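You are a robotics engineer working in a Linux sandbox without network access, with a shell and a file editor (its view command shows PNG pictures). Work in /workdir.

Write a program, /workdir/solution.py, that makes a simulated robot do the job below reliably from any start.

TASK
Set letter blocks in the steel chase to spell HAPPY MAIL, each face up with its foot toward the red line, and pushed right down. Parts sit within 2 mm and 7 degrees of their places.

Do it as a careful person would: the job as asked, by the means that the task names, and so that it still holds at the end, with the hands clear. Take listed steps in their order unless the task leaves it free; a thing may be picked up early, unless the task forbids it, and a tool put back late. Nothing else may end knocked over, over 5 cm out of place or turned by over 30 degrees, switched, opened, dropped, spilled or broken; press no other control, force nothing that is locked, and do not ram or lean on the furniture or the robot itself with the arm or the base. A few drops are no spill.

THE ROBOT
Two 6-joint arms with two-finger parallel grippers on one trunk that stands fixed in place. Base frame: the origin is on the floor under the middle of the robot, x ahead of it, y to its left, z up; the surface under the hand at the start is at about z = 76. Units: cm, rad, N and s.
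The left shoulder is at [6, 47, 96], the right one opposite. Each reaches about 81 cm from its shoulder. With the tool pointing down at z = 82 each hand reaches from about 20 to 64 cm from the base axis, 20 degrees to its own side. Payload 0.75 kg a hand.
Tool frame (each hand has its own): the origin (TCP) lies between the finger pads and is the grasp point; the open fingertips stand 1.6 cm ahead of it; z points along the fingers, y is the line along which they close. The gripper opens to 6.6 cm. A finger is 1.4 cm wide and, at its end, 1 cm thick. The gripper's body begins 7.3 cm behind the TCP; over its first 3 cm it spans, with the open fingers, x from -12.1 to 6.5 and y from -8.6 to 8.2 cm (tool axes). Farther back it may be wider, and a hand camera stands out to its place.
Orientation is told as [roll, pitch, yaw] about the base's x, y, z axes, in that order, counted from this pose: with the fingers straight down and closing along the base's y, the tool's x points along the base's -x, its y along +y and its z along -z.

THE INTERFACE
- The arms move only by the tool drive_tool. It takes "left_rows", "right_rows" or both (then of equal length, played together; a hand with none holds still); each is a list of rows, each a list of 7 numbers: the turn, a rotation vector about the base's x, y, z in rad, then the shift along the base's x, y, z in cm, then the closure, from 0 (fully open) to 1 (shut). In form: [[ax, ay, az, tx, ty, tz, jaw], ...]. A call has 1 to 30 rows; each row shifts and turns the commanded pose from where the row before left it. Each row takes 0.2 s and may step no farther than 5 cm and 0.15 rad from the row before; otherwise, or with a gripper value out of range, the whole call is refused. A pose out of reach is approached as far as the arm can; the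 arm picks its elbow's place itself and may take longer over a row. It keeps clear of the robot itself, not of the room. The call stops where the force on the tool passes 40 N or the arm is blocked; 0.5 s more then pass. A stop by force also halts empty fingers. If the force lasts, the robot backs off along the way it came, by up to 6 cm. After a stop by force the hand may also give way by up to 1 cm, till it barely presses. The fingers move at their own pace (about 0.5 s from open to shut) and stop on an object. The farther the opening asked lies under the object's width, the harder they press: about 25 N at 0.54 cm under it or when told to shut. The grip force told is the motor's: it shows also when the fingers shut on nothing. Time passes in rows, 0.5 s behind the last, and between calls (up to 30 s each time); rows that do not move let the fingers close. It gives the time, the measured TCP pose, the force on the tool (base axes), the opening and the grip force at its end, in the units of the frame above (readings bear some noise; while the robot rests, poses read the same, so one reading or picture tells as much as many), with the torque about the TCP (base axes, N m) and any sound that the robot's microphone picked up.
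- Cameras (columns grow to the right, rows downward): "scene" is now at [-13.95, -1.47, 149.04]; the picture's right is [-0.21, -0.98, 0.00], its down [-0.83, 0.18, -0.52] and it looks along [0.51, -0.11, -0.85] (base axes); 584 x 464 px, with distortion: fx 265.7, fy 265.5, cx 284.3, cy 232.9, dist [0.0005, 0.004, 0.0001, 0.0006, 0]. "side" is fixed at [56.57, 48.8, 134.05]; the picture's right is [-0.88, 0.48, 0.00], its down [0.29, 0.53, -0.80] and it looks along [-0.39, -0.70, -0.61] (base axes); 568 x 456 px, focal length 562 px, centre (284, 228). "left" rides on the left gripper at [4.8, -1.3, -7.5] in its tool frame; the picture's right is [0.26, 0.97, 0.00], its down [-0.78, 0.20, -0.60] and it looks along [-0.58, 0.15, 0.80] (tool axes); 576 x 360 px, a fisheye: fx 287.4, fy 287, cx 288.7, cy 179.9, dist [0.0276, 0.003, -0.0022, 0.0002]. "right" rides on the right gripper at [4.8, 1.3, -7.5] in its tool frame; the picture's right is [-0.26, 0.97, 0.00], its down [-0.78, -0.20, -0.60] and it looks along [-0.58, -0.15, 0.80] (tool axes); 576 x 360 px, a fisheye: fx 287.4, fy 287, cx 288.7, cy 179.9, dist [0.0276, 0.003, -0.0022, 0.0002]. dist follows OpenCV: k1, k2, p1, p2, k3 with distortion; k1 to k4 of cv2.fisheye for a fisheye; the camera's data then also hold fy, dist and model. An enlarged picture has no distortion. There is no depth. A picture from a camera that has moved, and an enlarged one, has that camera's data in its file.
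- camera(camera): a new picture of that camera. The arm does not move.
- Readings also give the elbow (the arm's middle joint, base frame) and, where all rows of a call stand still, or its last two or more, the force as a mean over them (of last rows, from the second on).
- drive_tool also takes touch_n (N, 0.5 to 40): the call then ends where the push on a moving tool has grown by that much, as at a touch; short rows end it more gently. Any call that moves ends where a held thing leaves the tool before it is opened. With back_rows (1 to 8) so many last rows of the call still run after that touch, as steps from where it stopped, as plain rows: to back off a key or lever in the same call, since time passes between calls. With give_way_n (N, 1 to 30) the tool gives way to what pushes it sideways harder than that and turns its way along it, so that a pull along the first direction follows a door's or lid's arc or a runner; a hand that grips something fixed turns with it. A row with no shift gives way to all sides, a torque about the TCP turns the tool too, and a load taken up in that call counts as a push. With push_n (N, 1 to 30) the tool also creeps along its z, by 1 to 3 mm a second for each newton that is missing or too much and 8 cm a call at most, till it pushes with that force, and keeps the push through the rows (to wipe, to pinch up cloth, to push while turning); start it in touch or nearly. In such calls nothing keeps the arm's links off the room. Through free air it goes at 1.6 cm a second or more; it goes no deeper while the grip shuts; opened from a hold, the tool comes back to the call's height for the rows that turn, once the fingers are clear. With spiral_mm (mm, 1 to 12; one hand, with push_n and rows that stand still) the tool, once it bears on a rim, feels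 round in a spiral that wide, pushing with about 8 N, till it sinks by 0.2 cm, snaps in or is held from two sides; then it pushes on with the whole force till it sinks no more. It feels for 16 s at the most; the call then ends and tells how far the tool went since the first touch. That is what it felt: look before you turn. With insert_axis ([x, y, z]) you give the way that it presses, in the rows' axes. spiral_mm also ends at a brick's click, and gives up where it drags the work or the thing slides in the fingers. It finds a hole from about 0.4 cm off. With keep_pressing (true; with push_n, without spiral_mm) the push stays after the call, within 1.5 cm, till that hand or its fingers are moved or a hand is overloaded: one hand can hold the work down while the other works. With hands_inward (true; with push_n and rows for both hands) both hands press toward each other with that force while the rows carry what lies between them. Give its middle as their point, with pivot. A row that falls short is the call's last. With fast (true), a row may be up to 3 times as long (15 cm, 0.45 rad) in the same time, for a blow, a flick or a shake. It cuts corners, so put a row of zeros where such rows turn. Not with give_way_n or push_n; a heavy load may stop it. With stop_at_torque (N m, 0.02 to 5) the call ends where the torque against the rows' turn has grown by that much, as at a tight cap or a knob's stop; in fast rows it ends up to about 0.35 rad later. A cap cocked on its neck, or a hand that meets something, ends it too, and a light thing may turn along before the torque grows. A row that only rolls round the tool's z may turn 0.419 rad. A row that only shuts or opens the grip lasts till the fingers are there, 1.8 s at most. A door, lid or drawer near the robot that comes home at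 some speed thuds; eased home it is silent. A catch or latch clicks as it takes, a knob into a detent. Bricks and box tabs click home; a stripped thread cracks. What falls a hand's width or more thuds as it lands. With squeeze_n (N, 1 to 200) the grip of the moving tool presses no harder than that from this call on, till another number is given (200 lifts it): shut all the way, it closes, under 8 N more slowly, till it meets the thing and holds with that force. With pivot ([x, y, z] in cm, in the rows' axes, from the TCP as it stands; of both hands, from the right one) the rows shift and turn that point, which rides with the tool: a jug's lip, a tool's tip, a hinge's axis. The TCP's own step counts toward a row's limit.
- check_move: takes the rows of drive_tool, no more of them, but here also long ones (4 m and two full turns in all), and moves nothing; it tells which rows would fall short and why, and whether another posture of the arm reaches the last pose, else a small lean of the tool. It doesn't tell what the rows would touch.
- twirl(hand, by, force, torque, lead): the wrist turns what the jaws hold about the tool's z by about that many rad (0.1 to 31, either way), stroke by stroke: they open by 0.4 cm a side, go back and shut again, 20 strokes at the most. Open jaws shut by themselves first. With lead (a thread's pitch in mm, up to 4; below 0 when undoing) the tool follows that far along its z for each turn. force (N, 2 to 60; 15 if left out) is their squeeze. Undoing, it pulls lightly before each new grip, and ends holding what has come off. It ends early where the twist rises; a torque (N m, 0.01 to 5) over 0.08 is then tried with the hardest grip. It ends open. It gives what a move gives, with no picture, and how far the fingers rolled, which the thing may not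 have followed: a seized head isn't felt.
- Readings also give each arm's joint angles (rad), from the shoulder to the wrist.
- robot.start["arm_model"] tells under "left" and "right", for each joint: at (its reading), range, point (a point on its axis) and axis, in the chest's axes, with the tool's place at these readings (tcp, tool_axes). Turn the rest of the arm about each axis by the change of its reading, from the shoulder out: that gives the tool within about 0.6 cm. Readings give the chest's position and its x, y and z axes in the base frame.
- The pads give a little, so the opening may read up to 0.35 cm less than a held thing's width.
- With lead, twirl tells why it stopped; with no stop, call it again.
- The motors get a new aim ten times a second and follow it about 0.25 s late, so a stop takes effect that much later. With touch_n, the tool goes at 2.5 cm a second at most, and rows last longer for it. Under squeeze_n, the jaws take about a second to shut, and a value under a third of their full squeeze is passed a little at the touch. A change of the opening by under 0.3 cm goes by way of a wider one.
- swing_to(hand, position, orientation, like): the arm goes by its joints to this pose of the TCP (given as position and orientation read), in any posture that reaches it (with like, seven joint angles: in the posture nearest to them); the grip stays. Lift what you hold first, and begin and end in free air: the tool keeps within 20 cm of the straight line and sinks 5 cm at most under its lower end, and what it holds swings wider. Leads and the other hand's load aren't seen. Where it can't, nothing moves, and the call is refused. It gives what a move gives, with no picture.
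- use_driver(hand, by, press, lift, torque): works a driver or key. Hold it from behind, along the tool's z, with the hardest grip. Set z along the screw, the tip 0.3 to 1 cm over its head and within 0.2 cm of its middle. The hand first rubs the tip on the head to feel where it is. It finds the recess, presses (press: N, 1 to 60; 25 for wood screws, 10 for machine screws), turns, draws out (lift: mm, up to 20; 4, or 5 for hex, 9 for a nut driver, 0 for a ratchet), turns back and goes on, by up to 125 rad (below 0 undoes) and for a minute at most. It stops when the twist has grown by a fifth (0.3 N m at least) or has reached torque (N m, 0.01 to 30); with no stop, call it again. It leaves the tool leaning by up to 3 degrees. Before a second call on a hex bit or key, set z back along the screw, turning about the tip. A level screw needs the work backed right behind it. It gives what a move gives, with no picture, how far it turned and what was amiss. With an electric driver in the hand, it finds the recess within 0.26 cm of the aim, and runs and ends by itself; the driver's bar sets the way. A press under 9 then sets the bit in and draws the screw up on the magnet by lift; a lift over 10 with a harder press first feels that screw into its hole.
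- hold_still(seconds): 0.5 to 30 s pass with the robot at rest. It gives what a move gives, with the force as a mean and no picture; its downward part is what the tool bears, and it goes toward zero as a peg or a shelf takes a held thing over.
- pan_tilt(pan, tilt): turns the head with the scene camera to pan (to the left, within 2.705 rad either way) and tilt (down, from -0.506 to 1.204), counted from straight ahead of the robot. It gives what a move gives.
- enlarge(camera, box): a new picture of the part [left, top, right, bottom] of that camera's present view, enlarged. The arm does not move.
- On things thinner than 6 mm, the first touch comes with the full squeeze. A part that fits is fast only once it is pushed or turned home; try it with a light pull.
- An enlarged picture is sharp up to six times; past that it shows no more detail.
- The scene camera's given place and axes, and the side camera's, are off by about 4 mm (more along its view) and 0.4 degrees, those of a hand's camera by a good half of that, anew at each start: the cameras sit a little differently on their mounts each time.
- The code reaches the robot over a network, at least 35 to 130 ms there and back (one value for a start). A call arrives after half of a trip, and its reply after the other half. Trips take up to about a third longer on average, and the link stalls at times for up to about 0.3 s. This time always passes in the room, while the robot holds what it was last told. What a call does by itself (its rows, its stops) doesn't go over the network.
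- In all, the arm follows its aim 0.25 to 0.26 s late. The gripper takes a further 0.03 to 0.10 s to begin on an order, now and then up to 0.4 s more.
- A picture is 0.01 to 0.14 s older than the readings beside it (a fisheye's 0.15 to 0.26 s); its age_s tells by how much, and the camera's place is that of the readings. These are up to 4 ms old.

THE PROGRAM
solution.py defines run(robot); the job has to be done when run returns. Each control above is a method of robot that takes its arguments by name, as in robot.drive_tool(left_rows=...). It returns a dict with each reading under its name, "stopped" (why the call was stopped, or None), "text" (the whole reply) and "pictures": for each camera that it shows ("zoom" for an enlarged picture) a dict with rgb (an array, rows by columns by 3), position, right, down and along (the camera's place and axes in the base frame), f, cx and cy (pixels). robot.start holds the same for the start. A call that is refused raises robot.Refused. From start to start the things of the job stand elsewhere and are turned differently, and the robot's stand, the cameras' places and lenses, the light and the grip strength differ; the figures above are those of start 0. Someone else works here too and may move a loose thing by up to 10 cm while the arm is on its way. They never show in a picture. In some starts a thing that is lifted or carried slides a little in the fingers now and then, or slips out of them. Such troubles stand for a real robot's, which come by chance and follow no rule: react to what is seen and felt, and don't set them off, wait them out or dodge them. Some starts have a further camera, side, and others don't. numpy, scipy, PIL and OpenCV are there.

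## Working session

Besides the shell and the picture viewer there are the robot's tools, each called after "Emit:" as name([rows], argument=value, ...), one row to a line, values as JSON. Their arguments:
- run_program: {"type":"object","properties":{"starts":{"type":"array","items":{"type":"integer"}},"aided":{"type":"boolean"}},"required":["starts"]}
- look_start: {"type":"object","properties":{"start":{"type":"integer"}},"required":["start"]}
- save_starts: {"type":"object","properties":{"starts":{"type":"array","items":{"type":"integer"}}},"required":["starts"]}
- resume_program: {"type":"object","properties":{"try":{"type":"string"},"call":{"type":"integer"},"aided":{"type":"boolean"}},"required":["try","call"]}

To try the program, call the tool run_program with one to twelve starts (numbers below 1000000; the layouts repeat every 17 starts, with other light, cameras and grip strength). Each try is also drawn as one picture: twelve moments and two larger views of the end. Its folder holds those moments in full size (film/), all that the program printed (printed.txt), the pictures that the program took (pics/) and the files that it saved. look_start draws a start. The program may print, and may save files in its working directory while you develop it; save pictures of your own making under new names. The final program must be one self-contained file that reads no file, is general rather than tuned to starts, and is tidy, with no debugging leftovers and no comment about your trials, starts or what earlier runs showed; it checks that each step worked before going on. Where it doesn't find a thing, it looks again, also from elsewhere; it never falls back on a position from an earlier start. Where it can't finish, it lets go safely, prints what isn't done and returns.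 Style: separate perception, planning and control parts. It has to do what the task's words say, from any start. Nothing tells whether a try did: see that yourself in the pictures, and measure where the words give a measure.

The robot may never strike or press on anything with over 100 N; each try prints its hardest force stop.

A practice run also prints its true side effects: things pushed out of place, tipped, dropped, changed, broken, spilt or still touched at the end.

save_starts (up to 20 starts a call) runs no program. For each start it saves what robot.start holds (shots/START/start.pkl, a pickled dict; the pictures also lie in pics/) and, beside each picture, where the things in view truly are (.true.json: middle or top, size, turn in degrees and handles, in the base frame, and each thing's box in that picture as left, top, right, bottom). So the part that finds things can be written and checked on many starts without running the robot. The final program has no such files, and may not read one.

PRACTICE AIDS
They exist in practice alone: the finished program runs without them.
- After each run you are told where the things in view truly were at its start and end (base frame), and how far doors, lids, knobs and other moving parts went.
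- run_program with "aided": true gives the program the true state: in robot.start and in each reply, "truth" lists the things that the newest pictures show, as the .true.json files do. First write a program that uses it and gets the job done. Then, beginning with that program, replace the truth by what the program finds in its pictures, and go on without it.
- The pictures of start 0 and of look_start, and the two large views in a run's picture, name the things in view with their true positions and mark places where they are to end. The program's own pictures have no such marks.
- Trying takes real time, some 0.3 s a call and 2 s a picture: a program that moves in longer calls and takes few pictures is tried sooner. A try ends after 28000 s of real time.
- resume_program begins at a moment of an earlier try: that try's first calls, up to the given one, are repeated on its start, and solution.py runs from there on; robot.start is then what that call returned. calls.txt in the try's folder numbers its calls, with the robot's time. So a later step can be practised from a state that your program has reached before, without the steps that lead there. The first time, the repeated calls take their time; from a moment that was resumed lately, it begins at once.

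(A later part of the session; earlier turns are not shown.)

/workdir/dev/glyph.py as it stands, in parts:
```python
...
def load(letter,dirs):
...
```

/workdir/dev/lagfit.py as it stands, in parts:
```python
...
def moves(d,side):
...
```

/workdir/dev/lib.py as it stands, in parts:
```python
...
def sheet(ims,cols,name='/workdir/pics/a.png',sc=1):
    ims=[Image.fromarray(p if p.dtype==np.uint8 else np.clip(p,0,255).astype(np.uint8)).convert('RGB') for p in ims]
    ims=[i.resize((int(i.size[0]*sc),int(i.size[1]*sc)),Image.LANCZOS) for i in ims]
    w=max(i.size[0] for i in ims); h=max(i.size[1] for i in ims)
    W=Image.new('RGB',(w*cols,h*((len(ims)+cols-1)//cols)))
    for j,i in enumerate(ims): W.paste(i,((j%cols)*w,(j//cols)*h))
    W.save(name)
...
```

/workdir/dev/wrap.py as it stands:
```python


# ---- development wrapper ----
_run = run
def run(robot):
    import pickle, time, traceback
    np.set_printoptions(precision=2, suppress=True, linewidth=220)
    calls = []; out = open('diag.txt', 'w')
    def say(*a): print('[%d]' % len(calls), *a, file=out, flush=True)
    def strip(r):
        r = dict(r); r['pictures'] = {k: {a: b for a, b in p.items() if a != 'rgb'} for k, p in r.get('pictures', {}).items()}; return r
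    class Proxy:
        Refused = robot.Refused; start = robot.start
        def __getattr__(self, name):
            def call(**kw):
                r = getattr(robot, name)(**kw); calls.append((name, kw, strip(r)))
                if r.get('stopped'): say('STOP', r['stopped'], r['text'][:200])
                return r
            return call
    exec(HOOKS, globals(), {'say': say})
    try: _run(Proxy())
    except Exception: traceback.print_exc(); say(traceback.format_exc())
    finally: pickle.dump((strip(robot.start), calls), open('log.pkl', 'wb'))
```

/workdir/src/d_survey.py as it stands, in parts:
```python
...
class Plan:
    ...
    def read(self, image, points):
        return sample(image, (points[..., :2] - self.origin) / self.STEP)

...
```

View /workdir/pics/a.png

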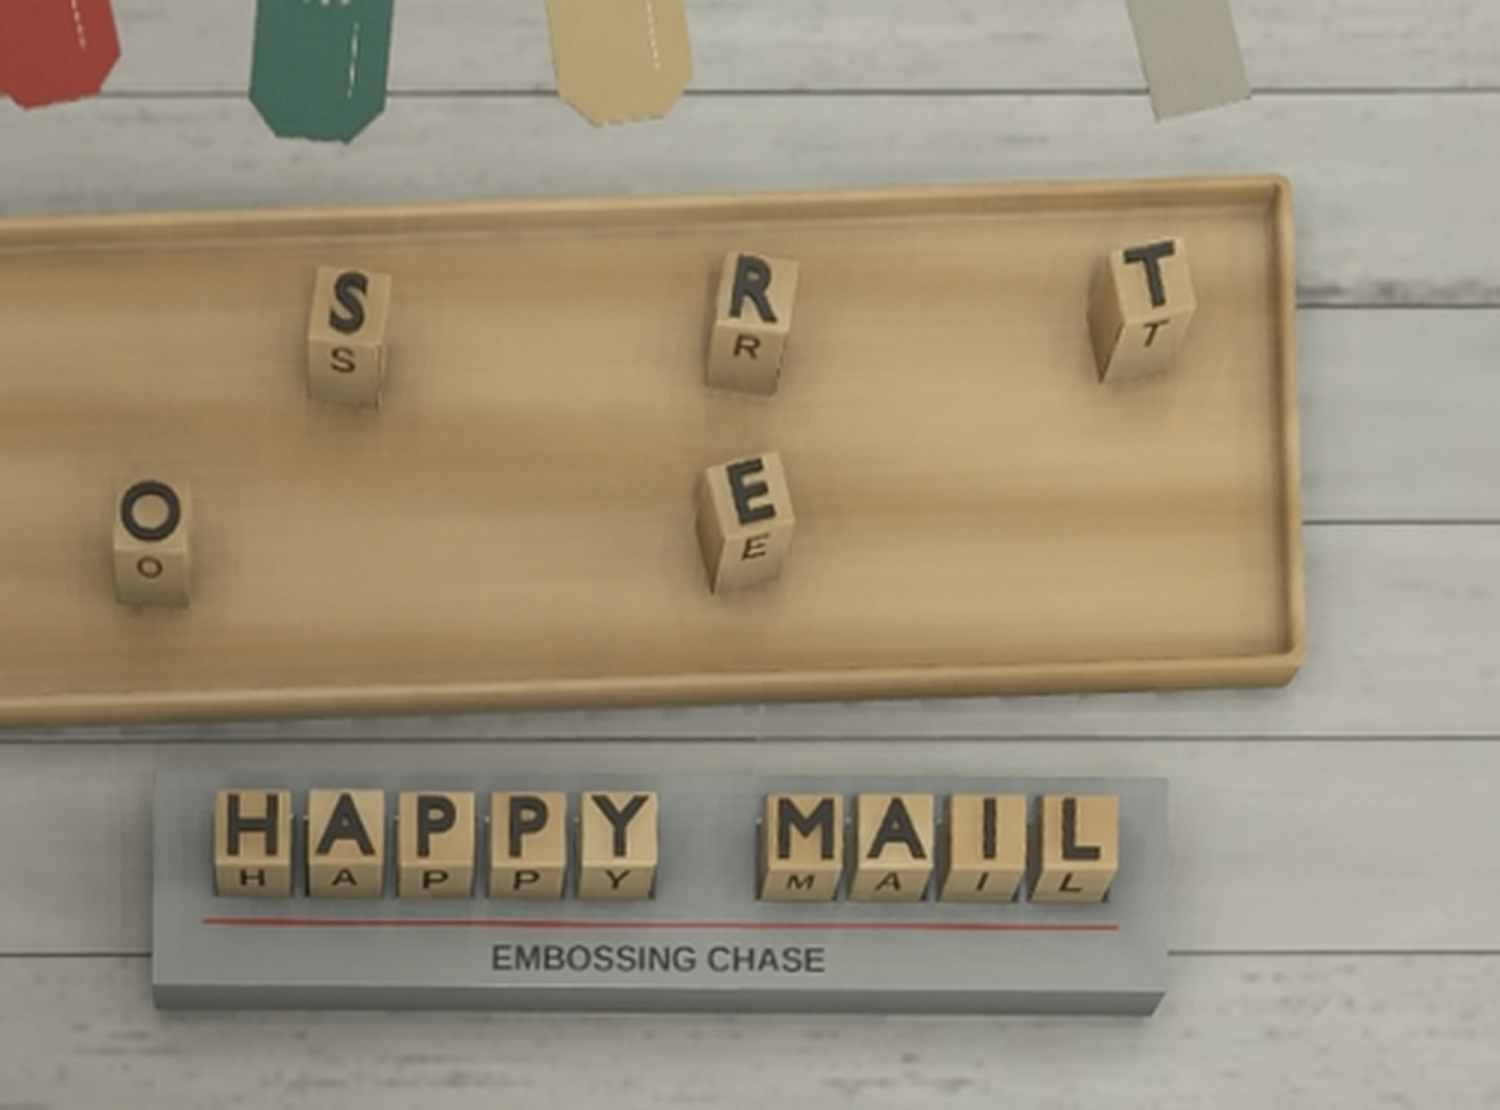

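```bash
cd /workdir && cat > dev/track.py <<'E'
import pickle,sys,numpy as np
s,c=pickle.load(open(sys.argv[1]+'/log.pkl','rb')); a,b=int(sys.argv[2]),int(sys.argv[3]); last={}
for i,(n,k,r) in enumerate(c):
    ch=[]
    cur={(t['name'],tuple(t['centre']),t.get('yaw'),t.get('tilt')) for t in r.get('truth',[]) if 'block' in t['name'] or 'chase' in t['name'] or 'tray' in t['name']}
    new=[x for x in cur if x not in last]; last.update(dict.fromkeys(cur))
    side='left' if 'left_rows' in k or k.get('hand')=='left' else 'right'
    if a<=i+1<=b and (new or len(sys.argv)>4): print(i+1,n,side[0],r.get(side+'_position'),r.get(side+'_opening'),[(x[0].replace('letter ','').replace(' block',''),)+x[1:] for x in new],r.get('stopped') or '', r.get('sound',''))
E
python3 dev/track.py runs/012_start14 121 140 all; python3 dev/track.py runs/012_start14 256 270 all
cat > dev/lag2.py <<'E'
__name__='x'; exec(open('/workdir/dev/lagfit.py').read())
import matplotlib
E
python3 -c "import matplotlib; print(matplotlib.__version__)"
```

```text
121 drive_tool l [29.8, -0.15, 79.53] 1.88 [('a', (29.7, -0.6, 78.5), -91.0, 1)]  
122 drive_tool l [29.84, -0.19, 81.57] 1.88 [('a', (29.9, -0.6, 80.5), -90.0, 1)]  
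123 drive_tool l [29.9, -0.27, 83.6] 1.88 [('a', (29.9, -0.7, 82.5), -90.0, 1)]  
124 drive_tool l [44.09, 7.32, 83.43] 1.88 [('a', (44.2, 6.9, 82.3), -82.0, 2)]  
125 drive_tool l [44.11, 7.36, 80.06] 1.88 [('a', (44.1, 6.9, 78.9), -82.0, 2)]  
126 drive_tool l [44.18, 7.27, 79.39] 1.88 [('a', (44.2, 6.8, 78.3), -82.0, 2)]  
127 drive_tool l [44.13, 7.31, 79.35] 2.99 [('a', (44.5, 4.7, 77.4), 98.0, 90)]  
128 drive_tool l [44.05, 7.35, 83.39] 2.99 []  
129 drive_tool l [43.83, 7.52, 94.03] 2.99 []  
130 swing_to l [32.12, 44.88, 103.44] 2.99 []  
131 pan_tilt r [31.97, -44.96, 103.6] 2.97 []  
132 camera r None None []  
133 enlarge r None None []  
134 enlarge r None None []  
135 enlarge r None None []  
136 drive_tool r [39.19, -20.43, 83.36] 2.97 [('a', (44.5, 4.7, 77.4), 6.0, 90), ('a', (37.7, -25.3, 77.6), -178.0, 0)]  
137 drive_tool r [39.16, -20.41, 82.67] 2.97 []  
138 drive_tool r [39.13, -20.42, 82.63] 2.97 []  
139 enlarge r None None []  
140 drive_tool r [39.12, -20.44, 82.61] 2.97 []  
256 enlarge r None None [('p', (30.0, -3.1, 81.0), -90.0, 30), ('p', (29.9, -3.5, 78.5), -88.0, 15)]  
257 drive_tool r [30.74, -3.57, 83.3] 1.89 [('p', (30.3, -3.2, 82.8), -90.0, 31), ('p', (29.8, -2.9, 77.9), -90.0, 61)]  
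258 drive_tool r [43.31, -19.01, 82.98] 1.89 [('p', (42.8, -18.6, 82.5), -171.0, 47)]  
259 drive_tool r [42.9, -18.93, 79.36] 1.89 [('p', (42.4, -18.5, 78.9), -170.0, 48)]  
260 drive_tool r [43.38, -18.95, 78.83] 1.89 [('p', (42.8, -18.5, 78.4), -170.0, 47)]  
261 drive_tool r [43.5, -18.92, 78.81] 2.61 [('p', (43.9, -18.3, 77.4), 10.0, 90), ('a', (44.5, 4.7, 77.4), -170.0, 90)]  
262 drive_tool r [43.54, -18.98, 83.11] 2.61 []  
263 drive_tool r [43.55, -19.14, 93.96] 2.61 []  
264 swing_to r [32.33, -44.84, 103.44] 2.61 []  Traceback (most recent call last):
  File "<string>", line 1, in <module>
    import matplotlib; print(matplotlib.__version__)
    ^^^^^^^^^^^^^^^^^
ModuleNotFoundError: No module named 'matplotlib'
```

```bash
cd /workdir && cat > dev/lag2.py <<'E'
__name__='x'; exec(open('/workdir/dev/lagfit.py').read())
sets={(d[-7:],s):moves(d,s) for d in sys.argv[1:] for s in('left','right')}
W,Hh=520,330; ims=[]
cols=[(255,0,0),(0,160,0),(0,0,255),(200,0,200),(0,170,170),(220,140,0),(0,0,0),(120,120,120)]
for j,xf,xr,yr in((0,lambda x:x['R'][1],(35,75),(-12,12)),(1,lambda x:x['R'][1],(35,75),(-85,15)),(2,lambda x:x['R'][1]-x['R'][0],(20,42),(-30,15)),(3,lambda x:x['q'][4],(.6,2.4),(-15,15)),(4,lambda x:x['q'][4],(.6,2.4),(-15,15)),(5,lambda x:x['q'][5],(-3,3),(-15,15))):
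    im=np.full((Hh,W,3),255,np.uint8); px=lambda x,y:(int((x-xr[0])/(xr[1]-xr[0])*W),int(Hh-(y-yr[0])/(yr[1]-yr[0])*Hh))
    for y in range(-80,20,10 if j==1 else 5): cv2.line(im,px(xr[0],y),px(xr[1],y),(220,)*3); cv2.putText(im,str(y),px(xr[0],y),0,.4,(0,0,0))
    cv2.putText(im,'joint %d x %s'%(j,xr),(60,15),0,.5,(0,0,0))
    for (key,M),c in zip(sets.items(),cols):
        for x in M:
            dq=(x['q']-x['q0'])[j]; da=(x['A'][-1]-x['A'][0])[j]
            if abs(dq)>.004 and dq*da>0 and len(x['rows'])<30 and x['z']>80.2: cv2.circle(im,px(xf(x),(x['A'][-1]-x['q'])[j]*1e3),3,c,-1 if dq>0 else 1)
    ims.append(im)
sheet(ims,3,sc=1.2)
E
python3 dev/lag2.py runs/012_start0 runs/012_start5 runs/012_start14
```

```text
(no output)
```

View /workdir/pics/a.png

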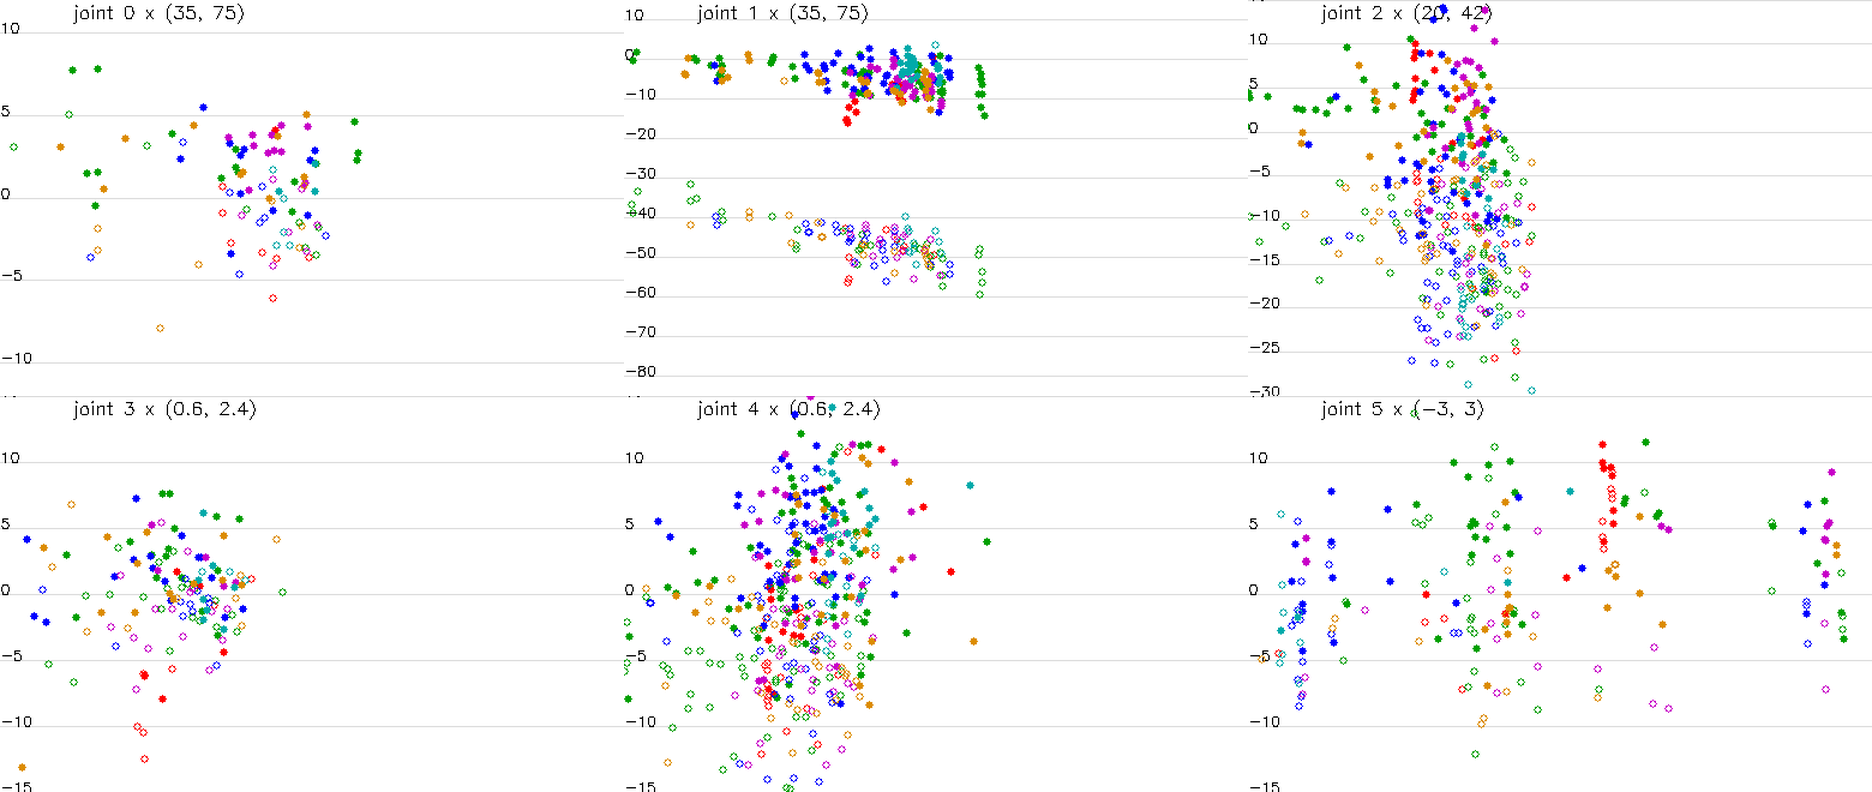

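```bash
cd /workdir; ls; ls src dev runs | head -100; cat build.sh; wc -l src/*; cat src/a_geometry.py src/b_things.py
```

```text
__pycache__
build.sh
dev
mont.py
pics
runs
shots
solution.py
src
start0
summ.py
dev:
an1.py
an2.py
an3.py
an4.py
belief.py
bundle.py
c1.pkl
c1.py
c2.pkl
c2.py
c3.pkl
c3.py
c4.py
cam.py
chase14.pkl
chase14b.pkl
collect.py
e1.py
e2.py
fing.pkl
fing.py
fit0.py
fits.py
gl0.py
gl1.py
gl2.py
glyph.py
h1.pkl
h1.py
h2.py
h3.py
hooks.py
ink.npy
kin.py
lag2.py
lagfit.py
lib.py
p1.py
p2.py
replay.py
s1.py
s2.py
s3.py
simple.py
t1.py
t2.py
t3.py
top14.pkl
track.py
util.py
vertex.py
wrap.py
x1.py
x2.py
x3.py

runs:
002_start1
003_start0
004_start0
004_start1
005_start14
006_start22
006_start39
006_start5
007_start0
008_start0
009_start17
009_start19
009_start21
009_start22
009_start23
009_start25
010_start14
011_start14
012_start0
012_start14
012_start5
013_start14
013_start5

src:
a_geometry.py
b_things.py
c_vision.py
d_survey.py
e_handeye.py
f_planning.py
g_control.py
h_job.py
#!/bin/bash
cd /workdir
cat src/[a-z]_*.py > solution.py
if [ "$1" = dev ]; then
  python3 -c "print('HOOKS = ' + repr(open('dev/hooks.py').read()))" >> solution.py
  cat dev/wrap.py >> solution.py
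fi
python3 -m py_compile solution.py && wc -l solution.py
  124 src/a_geometry.py
   81 src/b_things.py
  328 src/c_vision.py
  143 src/d_survey.py
  129 src/e_handeye.py
  144 src/f_planning.py
  139 src/g_control.py
  194 src/h_job.py
 1282 total
"""Sets letter blocks into the steel chase so that they spell HAPPY MAIL.

Lengths are in cm and angles in rad. A pose is a 4 x 4 matrix.
"""
import itertools
from dataclasses import dataclass, replace

import cv2
import numpy as np
from scipy.ndimage import gaussian_filter, map_coordinates
from scipy.spatial.transform import Rotation

# ======================================================================
# Geometry
# ======================================================================

X, Y, Z = np.eye(3)
FINGERS_DOWN = np.diag([-1.0, 1.0, -1.0, 1.0])


def frame(shift=(0, 0, 0), turn=(0, 0, 0)):
    pose = np.eye(4)
    pose[:3, :3] = cv2.Rodrigues(np.array(turn, float))[0]
    pose[:3, 3] = shift
    return pose


def inverse(pose):
    result = np.eye(4)
    result[:3, :3] = pose[:3, :3].T
    result[:3, 3] = -pose[:3, 3] @ pose[:3, :3]
    return result


def carry(pose, points):
    return np.asarray(points, float) @ pose[:3, :3].T + pose[:3, 3]


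def turn_of(matrix):
    return Rotation.from_matrix(matrix[:3, :3]).as_rotvec()


def nudged(pose, step):
    """The pose shifted by step[:3] and turned by step[3:], in its own axes."""
    return pose @ frame(step[:3], step[3:])


def step_to(pose, other):
    """The step with which nudged() takes the pose to the other."""
    change = inverse(pose) @ other
    return np.r_[change[:3, 3], turn_of(change)]


def raised(pose, height):
    return frame(height * Z) @ pose


def heading(pose):
    return np.arctan2(pose[1, 0], pose[0, 0])


def wrap(angle):
    return (angle + np.pi) % (2 * np.pi) - np.pi


def unit(vectors):
    return vectors / np.maximum(np.linalg.norm(vectors, axis=-1, keepdims=True), 1e-9)


def tool_reading(reply, side):
    turn = Rotation.from_euler("xyz", reply[side + "_orientation"]).as_rotvec()
    return frame(reply[side + "_position"], turn) @ FINGERS_DOWN


class Chain:
    """Kinematics of an arm: waist, shoulder, elbow and a roll-pitch-roll wrist."""

    JOINTS = [0, 1, 3, 4, 5, 6]

    def __init__(self, start, side):
        model = start["arm_model"][side]
        points = np.array(model["point"])[self.JOINTS]
        angles = np.array(model["at"])[self.JOINTS]
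        self.limits = np.array(model["range"])[self.JOINTS]
        self.shoulder = start["chest position"] + points[1] @ np.array(start["chest axes"])
        upper = points[2] - points[1]
        self.upper = np.linalg.norm(upper)
        self.crank = np.arctan2(upper[:2] @ unit((points[4] - points[1])[:2]), upper[2]) - angles[1]
        self.mirror = np.sign(model["axis"][0][2])
        self.fore = np.linalg.norm(points[4] - points[2])
        self.hand = np.linalg.norm(model["tcp"] - points[4])

    def as_told(self, q):
        """The joint angles as the robot counts them."""
        return np.insert(q * [self.mirror, 1, 1, self.mirror, 1, self.mirror], 2, 0)

    def reach(self, q):
        """Level distances from the shoulder to the elbow and to the wrist."""
        elbow = self.upper * np.sin(q[1] + self.crank)
        return elbow, elbow + self.fore * np.sin(q[1] + q[2])

    def pose(self, q):
        out = self.reach(q)[1]
        up = self.upper * np.cos(q[1] + self.crank) + self.fore * np.cos(q[1] + q[2])
        wrist = self.shoulder + [out * np.cos(q[0]), out * np.sin(q[0]), up]
        return (frame(wrist, q[0] * Z) @ frame(turn=(q[1] + q[2]) * Y) @ frame(turn=q[3] * Z)
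                @ frame(turn=q[4] * Y) @ frame(self.hand * Z, q[5] * Z))

    def stretch(self, pose):
        """Distance from the shoulder to the wrist, as a share of the greatest."""
        return np.linalg.norm(carry(pose, -self.hand * Z) - self.shoulder) / (self.upper + self.fore)

    def solve(self, pose):
        """Joint angles for a pose, elbow up; beyond reach the arm is straight."""
        arm = carry(pose, -self.hand * Z) - self.shoulder
        waist = np.arctan2(arm[1], arm[0])
        cosine = (arm @ arm - self.upper ** 2 - self.fore ** 2) / (2 * self.upper * self.fore)
        bend = np.arccos(np.clip(cosine, -1, 1))
        upper = (np.arctan2(np.hypot(arm[0], arm[1]), arm[2])
                 - np.arctan2(self.fore * np.sin(bend), self.upper + self.fore * np.cos(bend)))
        w = (frame(turn=waist * Z) @ frame(turn=(upper + bend) * Y)).T @ pose
        return np.array([waist, upper - self.crank, bend + self.crank, np.arctan2(w[1, 2], w[0, 2]),
                         np.arccos(np.clip(w[2, 2], -1, 1)), np.arctan2(w[2, 1], -w[2, 0])])


# ======================================================================
# The things of the job
# ======================================================================

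TEXT = "HAPPY MAIL"
TABLE_Z = 76.0
WORK_AREA = (20.0, 60.0, -44.0, 36.0)

# A block's frame lies in the middle of its letter's face, y toward the letter's head.
BLOCK_HALF, BLOCK_HEIGHT, BLOCK_ROUNDING, RELIEF = 1.0, 2.33, 0.08, 0.125

# The chase's frame lies in the middle of its top, x along the text, y away from the red line.
CHASE_HALF, CHASE_HEIGHT, PITCH = (13.75, 2.885), 1.43, 2.45
POCKET_Y, POCKET_DEPTH, POCKET_HALF, CHAMFER = 0.59, 0.9, 1.04, 0.1
POCKET_X = {slot: (slot - 4.5) * PITCH for slot, letter in enumerate(TEXT) if letter != " "}
LINE_Y, LINE_HALF = -1.197, (12.41, 0.067)

TRAY_HALF, TRAY_FLOOR, TRAY_RIM = (20.5, 6.75), 0.4, 1.1

# Outlines of the raised letters as x y pairs in 0.01 cm; a hole follows after a bar.
LETTER_OUTLINES = {
    "A": "-11 79 11 79 80 -79 46 -79 27 -36 -27 -36 -46 -79 -80 -79 | 0 29 13 -6 -13 -6",
    "E": "-48 79 48 79 48 49 -15 49 -15 15 45 15 45 -14 -15 -14 -15 -49 48 -49 48 -78 -48 -78",
    "H": "-68 79 -35 79 -35 15 35 15 35 79 68 79 68 -79 35 -79 35 -15 -35 -15 -35 -79 -68 -79",
    "I": "-16.5 79 16.5 79 16.5 -79 -16.5 -79",
    "L": "-49.5 79 -17 79 -17 -48.5 49.5 -48.5 49.5 -79 -49.5 -79",
    "M": "-74 -79 -74 79 -46 79 0 23 46 79 74 79 74 -79 41 -79 41 22 4 -22 -4 -22 -41 22 -41 -79",
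    "O": "81 0 75 31 57 57 31 74 0 80 -31 74 -57 57 -75 31 -81 0 -75 -31 -57 -57 -31 -74 0 -80 31 -74 57 -57 75 -31"
         " | 49 0 42 24 24 42 0 49 -24 42 -42 24 -49 0 -42 -24 -24 -42 0 -49 24 -42 42 -24",
    "P": "-52 79 0 79 20 77 33 71 44 60 50 47 52 32 49 16 43 4 30 -8 16 -14 -19 -15 -19 -79 -52 -79"
         " | -19 51 3 51 15 45 19 33 15 21 3 15 -19 15",
    "R": "-65 79 -20 80 -5 78 10 72 22 62 29 47 31 26 26 10 14 -4 64 -78 25 -78 -17 -14 -32 -14 -32 -78 -65 -78"
         " | -32 50 -14 50 -3 44 0 32 -4 20 -14 14 -32 14",
    "S": "6 78 -13 76 -30 70 -40 59 -46 38 -40 10 -26 -3 5 -22 14 -35 8 -47 -10 -49 -28 -40 -46 -20 -46 -61 -34 -71"
         " -12 -78 12 -76 27 -70 37 -60 44 -38 37 -8 21 7 -9 27 -15 39 -5 49 12 47 39 27 39 65 21 75",
    "T": "-67 79 67 79 67 48 16 48 16 -79 -16 -79 -16 48 -67 48",
    "Y": "-76 79 -37 79 0 32 37 79 76 79 16 1 16 -79 -16 -79 -16 1",
}

# The straight-sided letters of the words EMBOSSING CHASE on the chase's margin, and where each begins.
PRINT_OUTLINES = {
    "A": "0 0 23 64 38 64 61 0 48 0 42 16 19 16 13 0 | 22 26 30.5 52 39 26",
    "E": "0 0 0 64 50 64 50 54 13 54 13 37 47 37 47 27 13 27 13 10 52 10 52 0",
    "H": "0 0 0 64 13 64 13 38 41 38 41 64 54 64 54 0 41 0 41 27 13 27 13 0",
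    "I": "0 0 0 64 13 64 13 0",
    "M": "0 0 0 64 18 64 32 18 46 64 64 64 64 0 52 0 52 48 37 0 27 0 12 48 12 0",
    "N": "0 0 0 64 15 64 42 17 42 64 54 64 54 0 39 0 12 47 12 0",
}
PRINT_Y = -2.43
PRINT_X = [("E", -4.52), ("M", -3.905), ("I", -0.55), ("N", -0.28), ("H", 2.005), ("A", 2.635), ("E", 3.935)]

# A finger in the tool's axes, y counted outward from its inner face.
FULL_OPENING, FINGERTIP_X, FINGERTIP_Z = 6.6, 0.35, 1.64
FINGER_EDGES = [((0.65, 0.0, 1.64), (0.0, 0.0, 1.64)),
                ((-0.25, 0.02, 1.36), (-2.18, 0.55, -4.0)),
                ((1.47, 1.54, -1.5), (0.9, 0.37, 1.29))]
FINGER_BLADE = [(0.85, 0, 1.64), (-0.15, 0, 1.64), (0.85, 0.26, 1.6), (-0.15, 0.26, 1.6),
                (2.0, 2.6, -4.1), (2.1, 0.5, -3.9), (-2.2, 0.55, -4.0), (-2.2, 2.6, -4.0)]
FINGER_KNUCKLE = [(x, y, z) for y in (0.6, 1.7, 2.8)
                  for x, z in ((2.1, -3.8), (2.8, -4.4), (3.05, -4.9), (2.8, -5.8), (-1.0, -7.0), (-2.2, -4.0))]

BLOCK_CORNERS = np.array(list(itertools.product(*[(-BLOCK_HALF, BLOCK_HALF)] * 2, (0, -BLOCK_HEIGHT))))


def seat(slot):
    """The pose, in the chase's frame, of a block pushed right down."""
    return frame((POCKET_X[slot], POCKET_Y, BLOCK_HEIGHT - POCKET_DEPTH))


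def stand(place, quarter):
    """The pose, in the chase's frame, of a block that stands on the margin in front of a place of the text."""
    return frame(((place - 4.5) * PITCH, -1.85, BLOCK_HEIGHT), quarter * np.pi / 2 * Z)


@dataclass(eq=False)
class Block:
    letter: str
    pose: np.ndarray
    foot_known: bool = True
```

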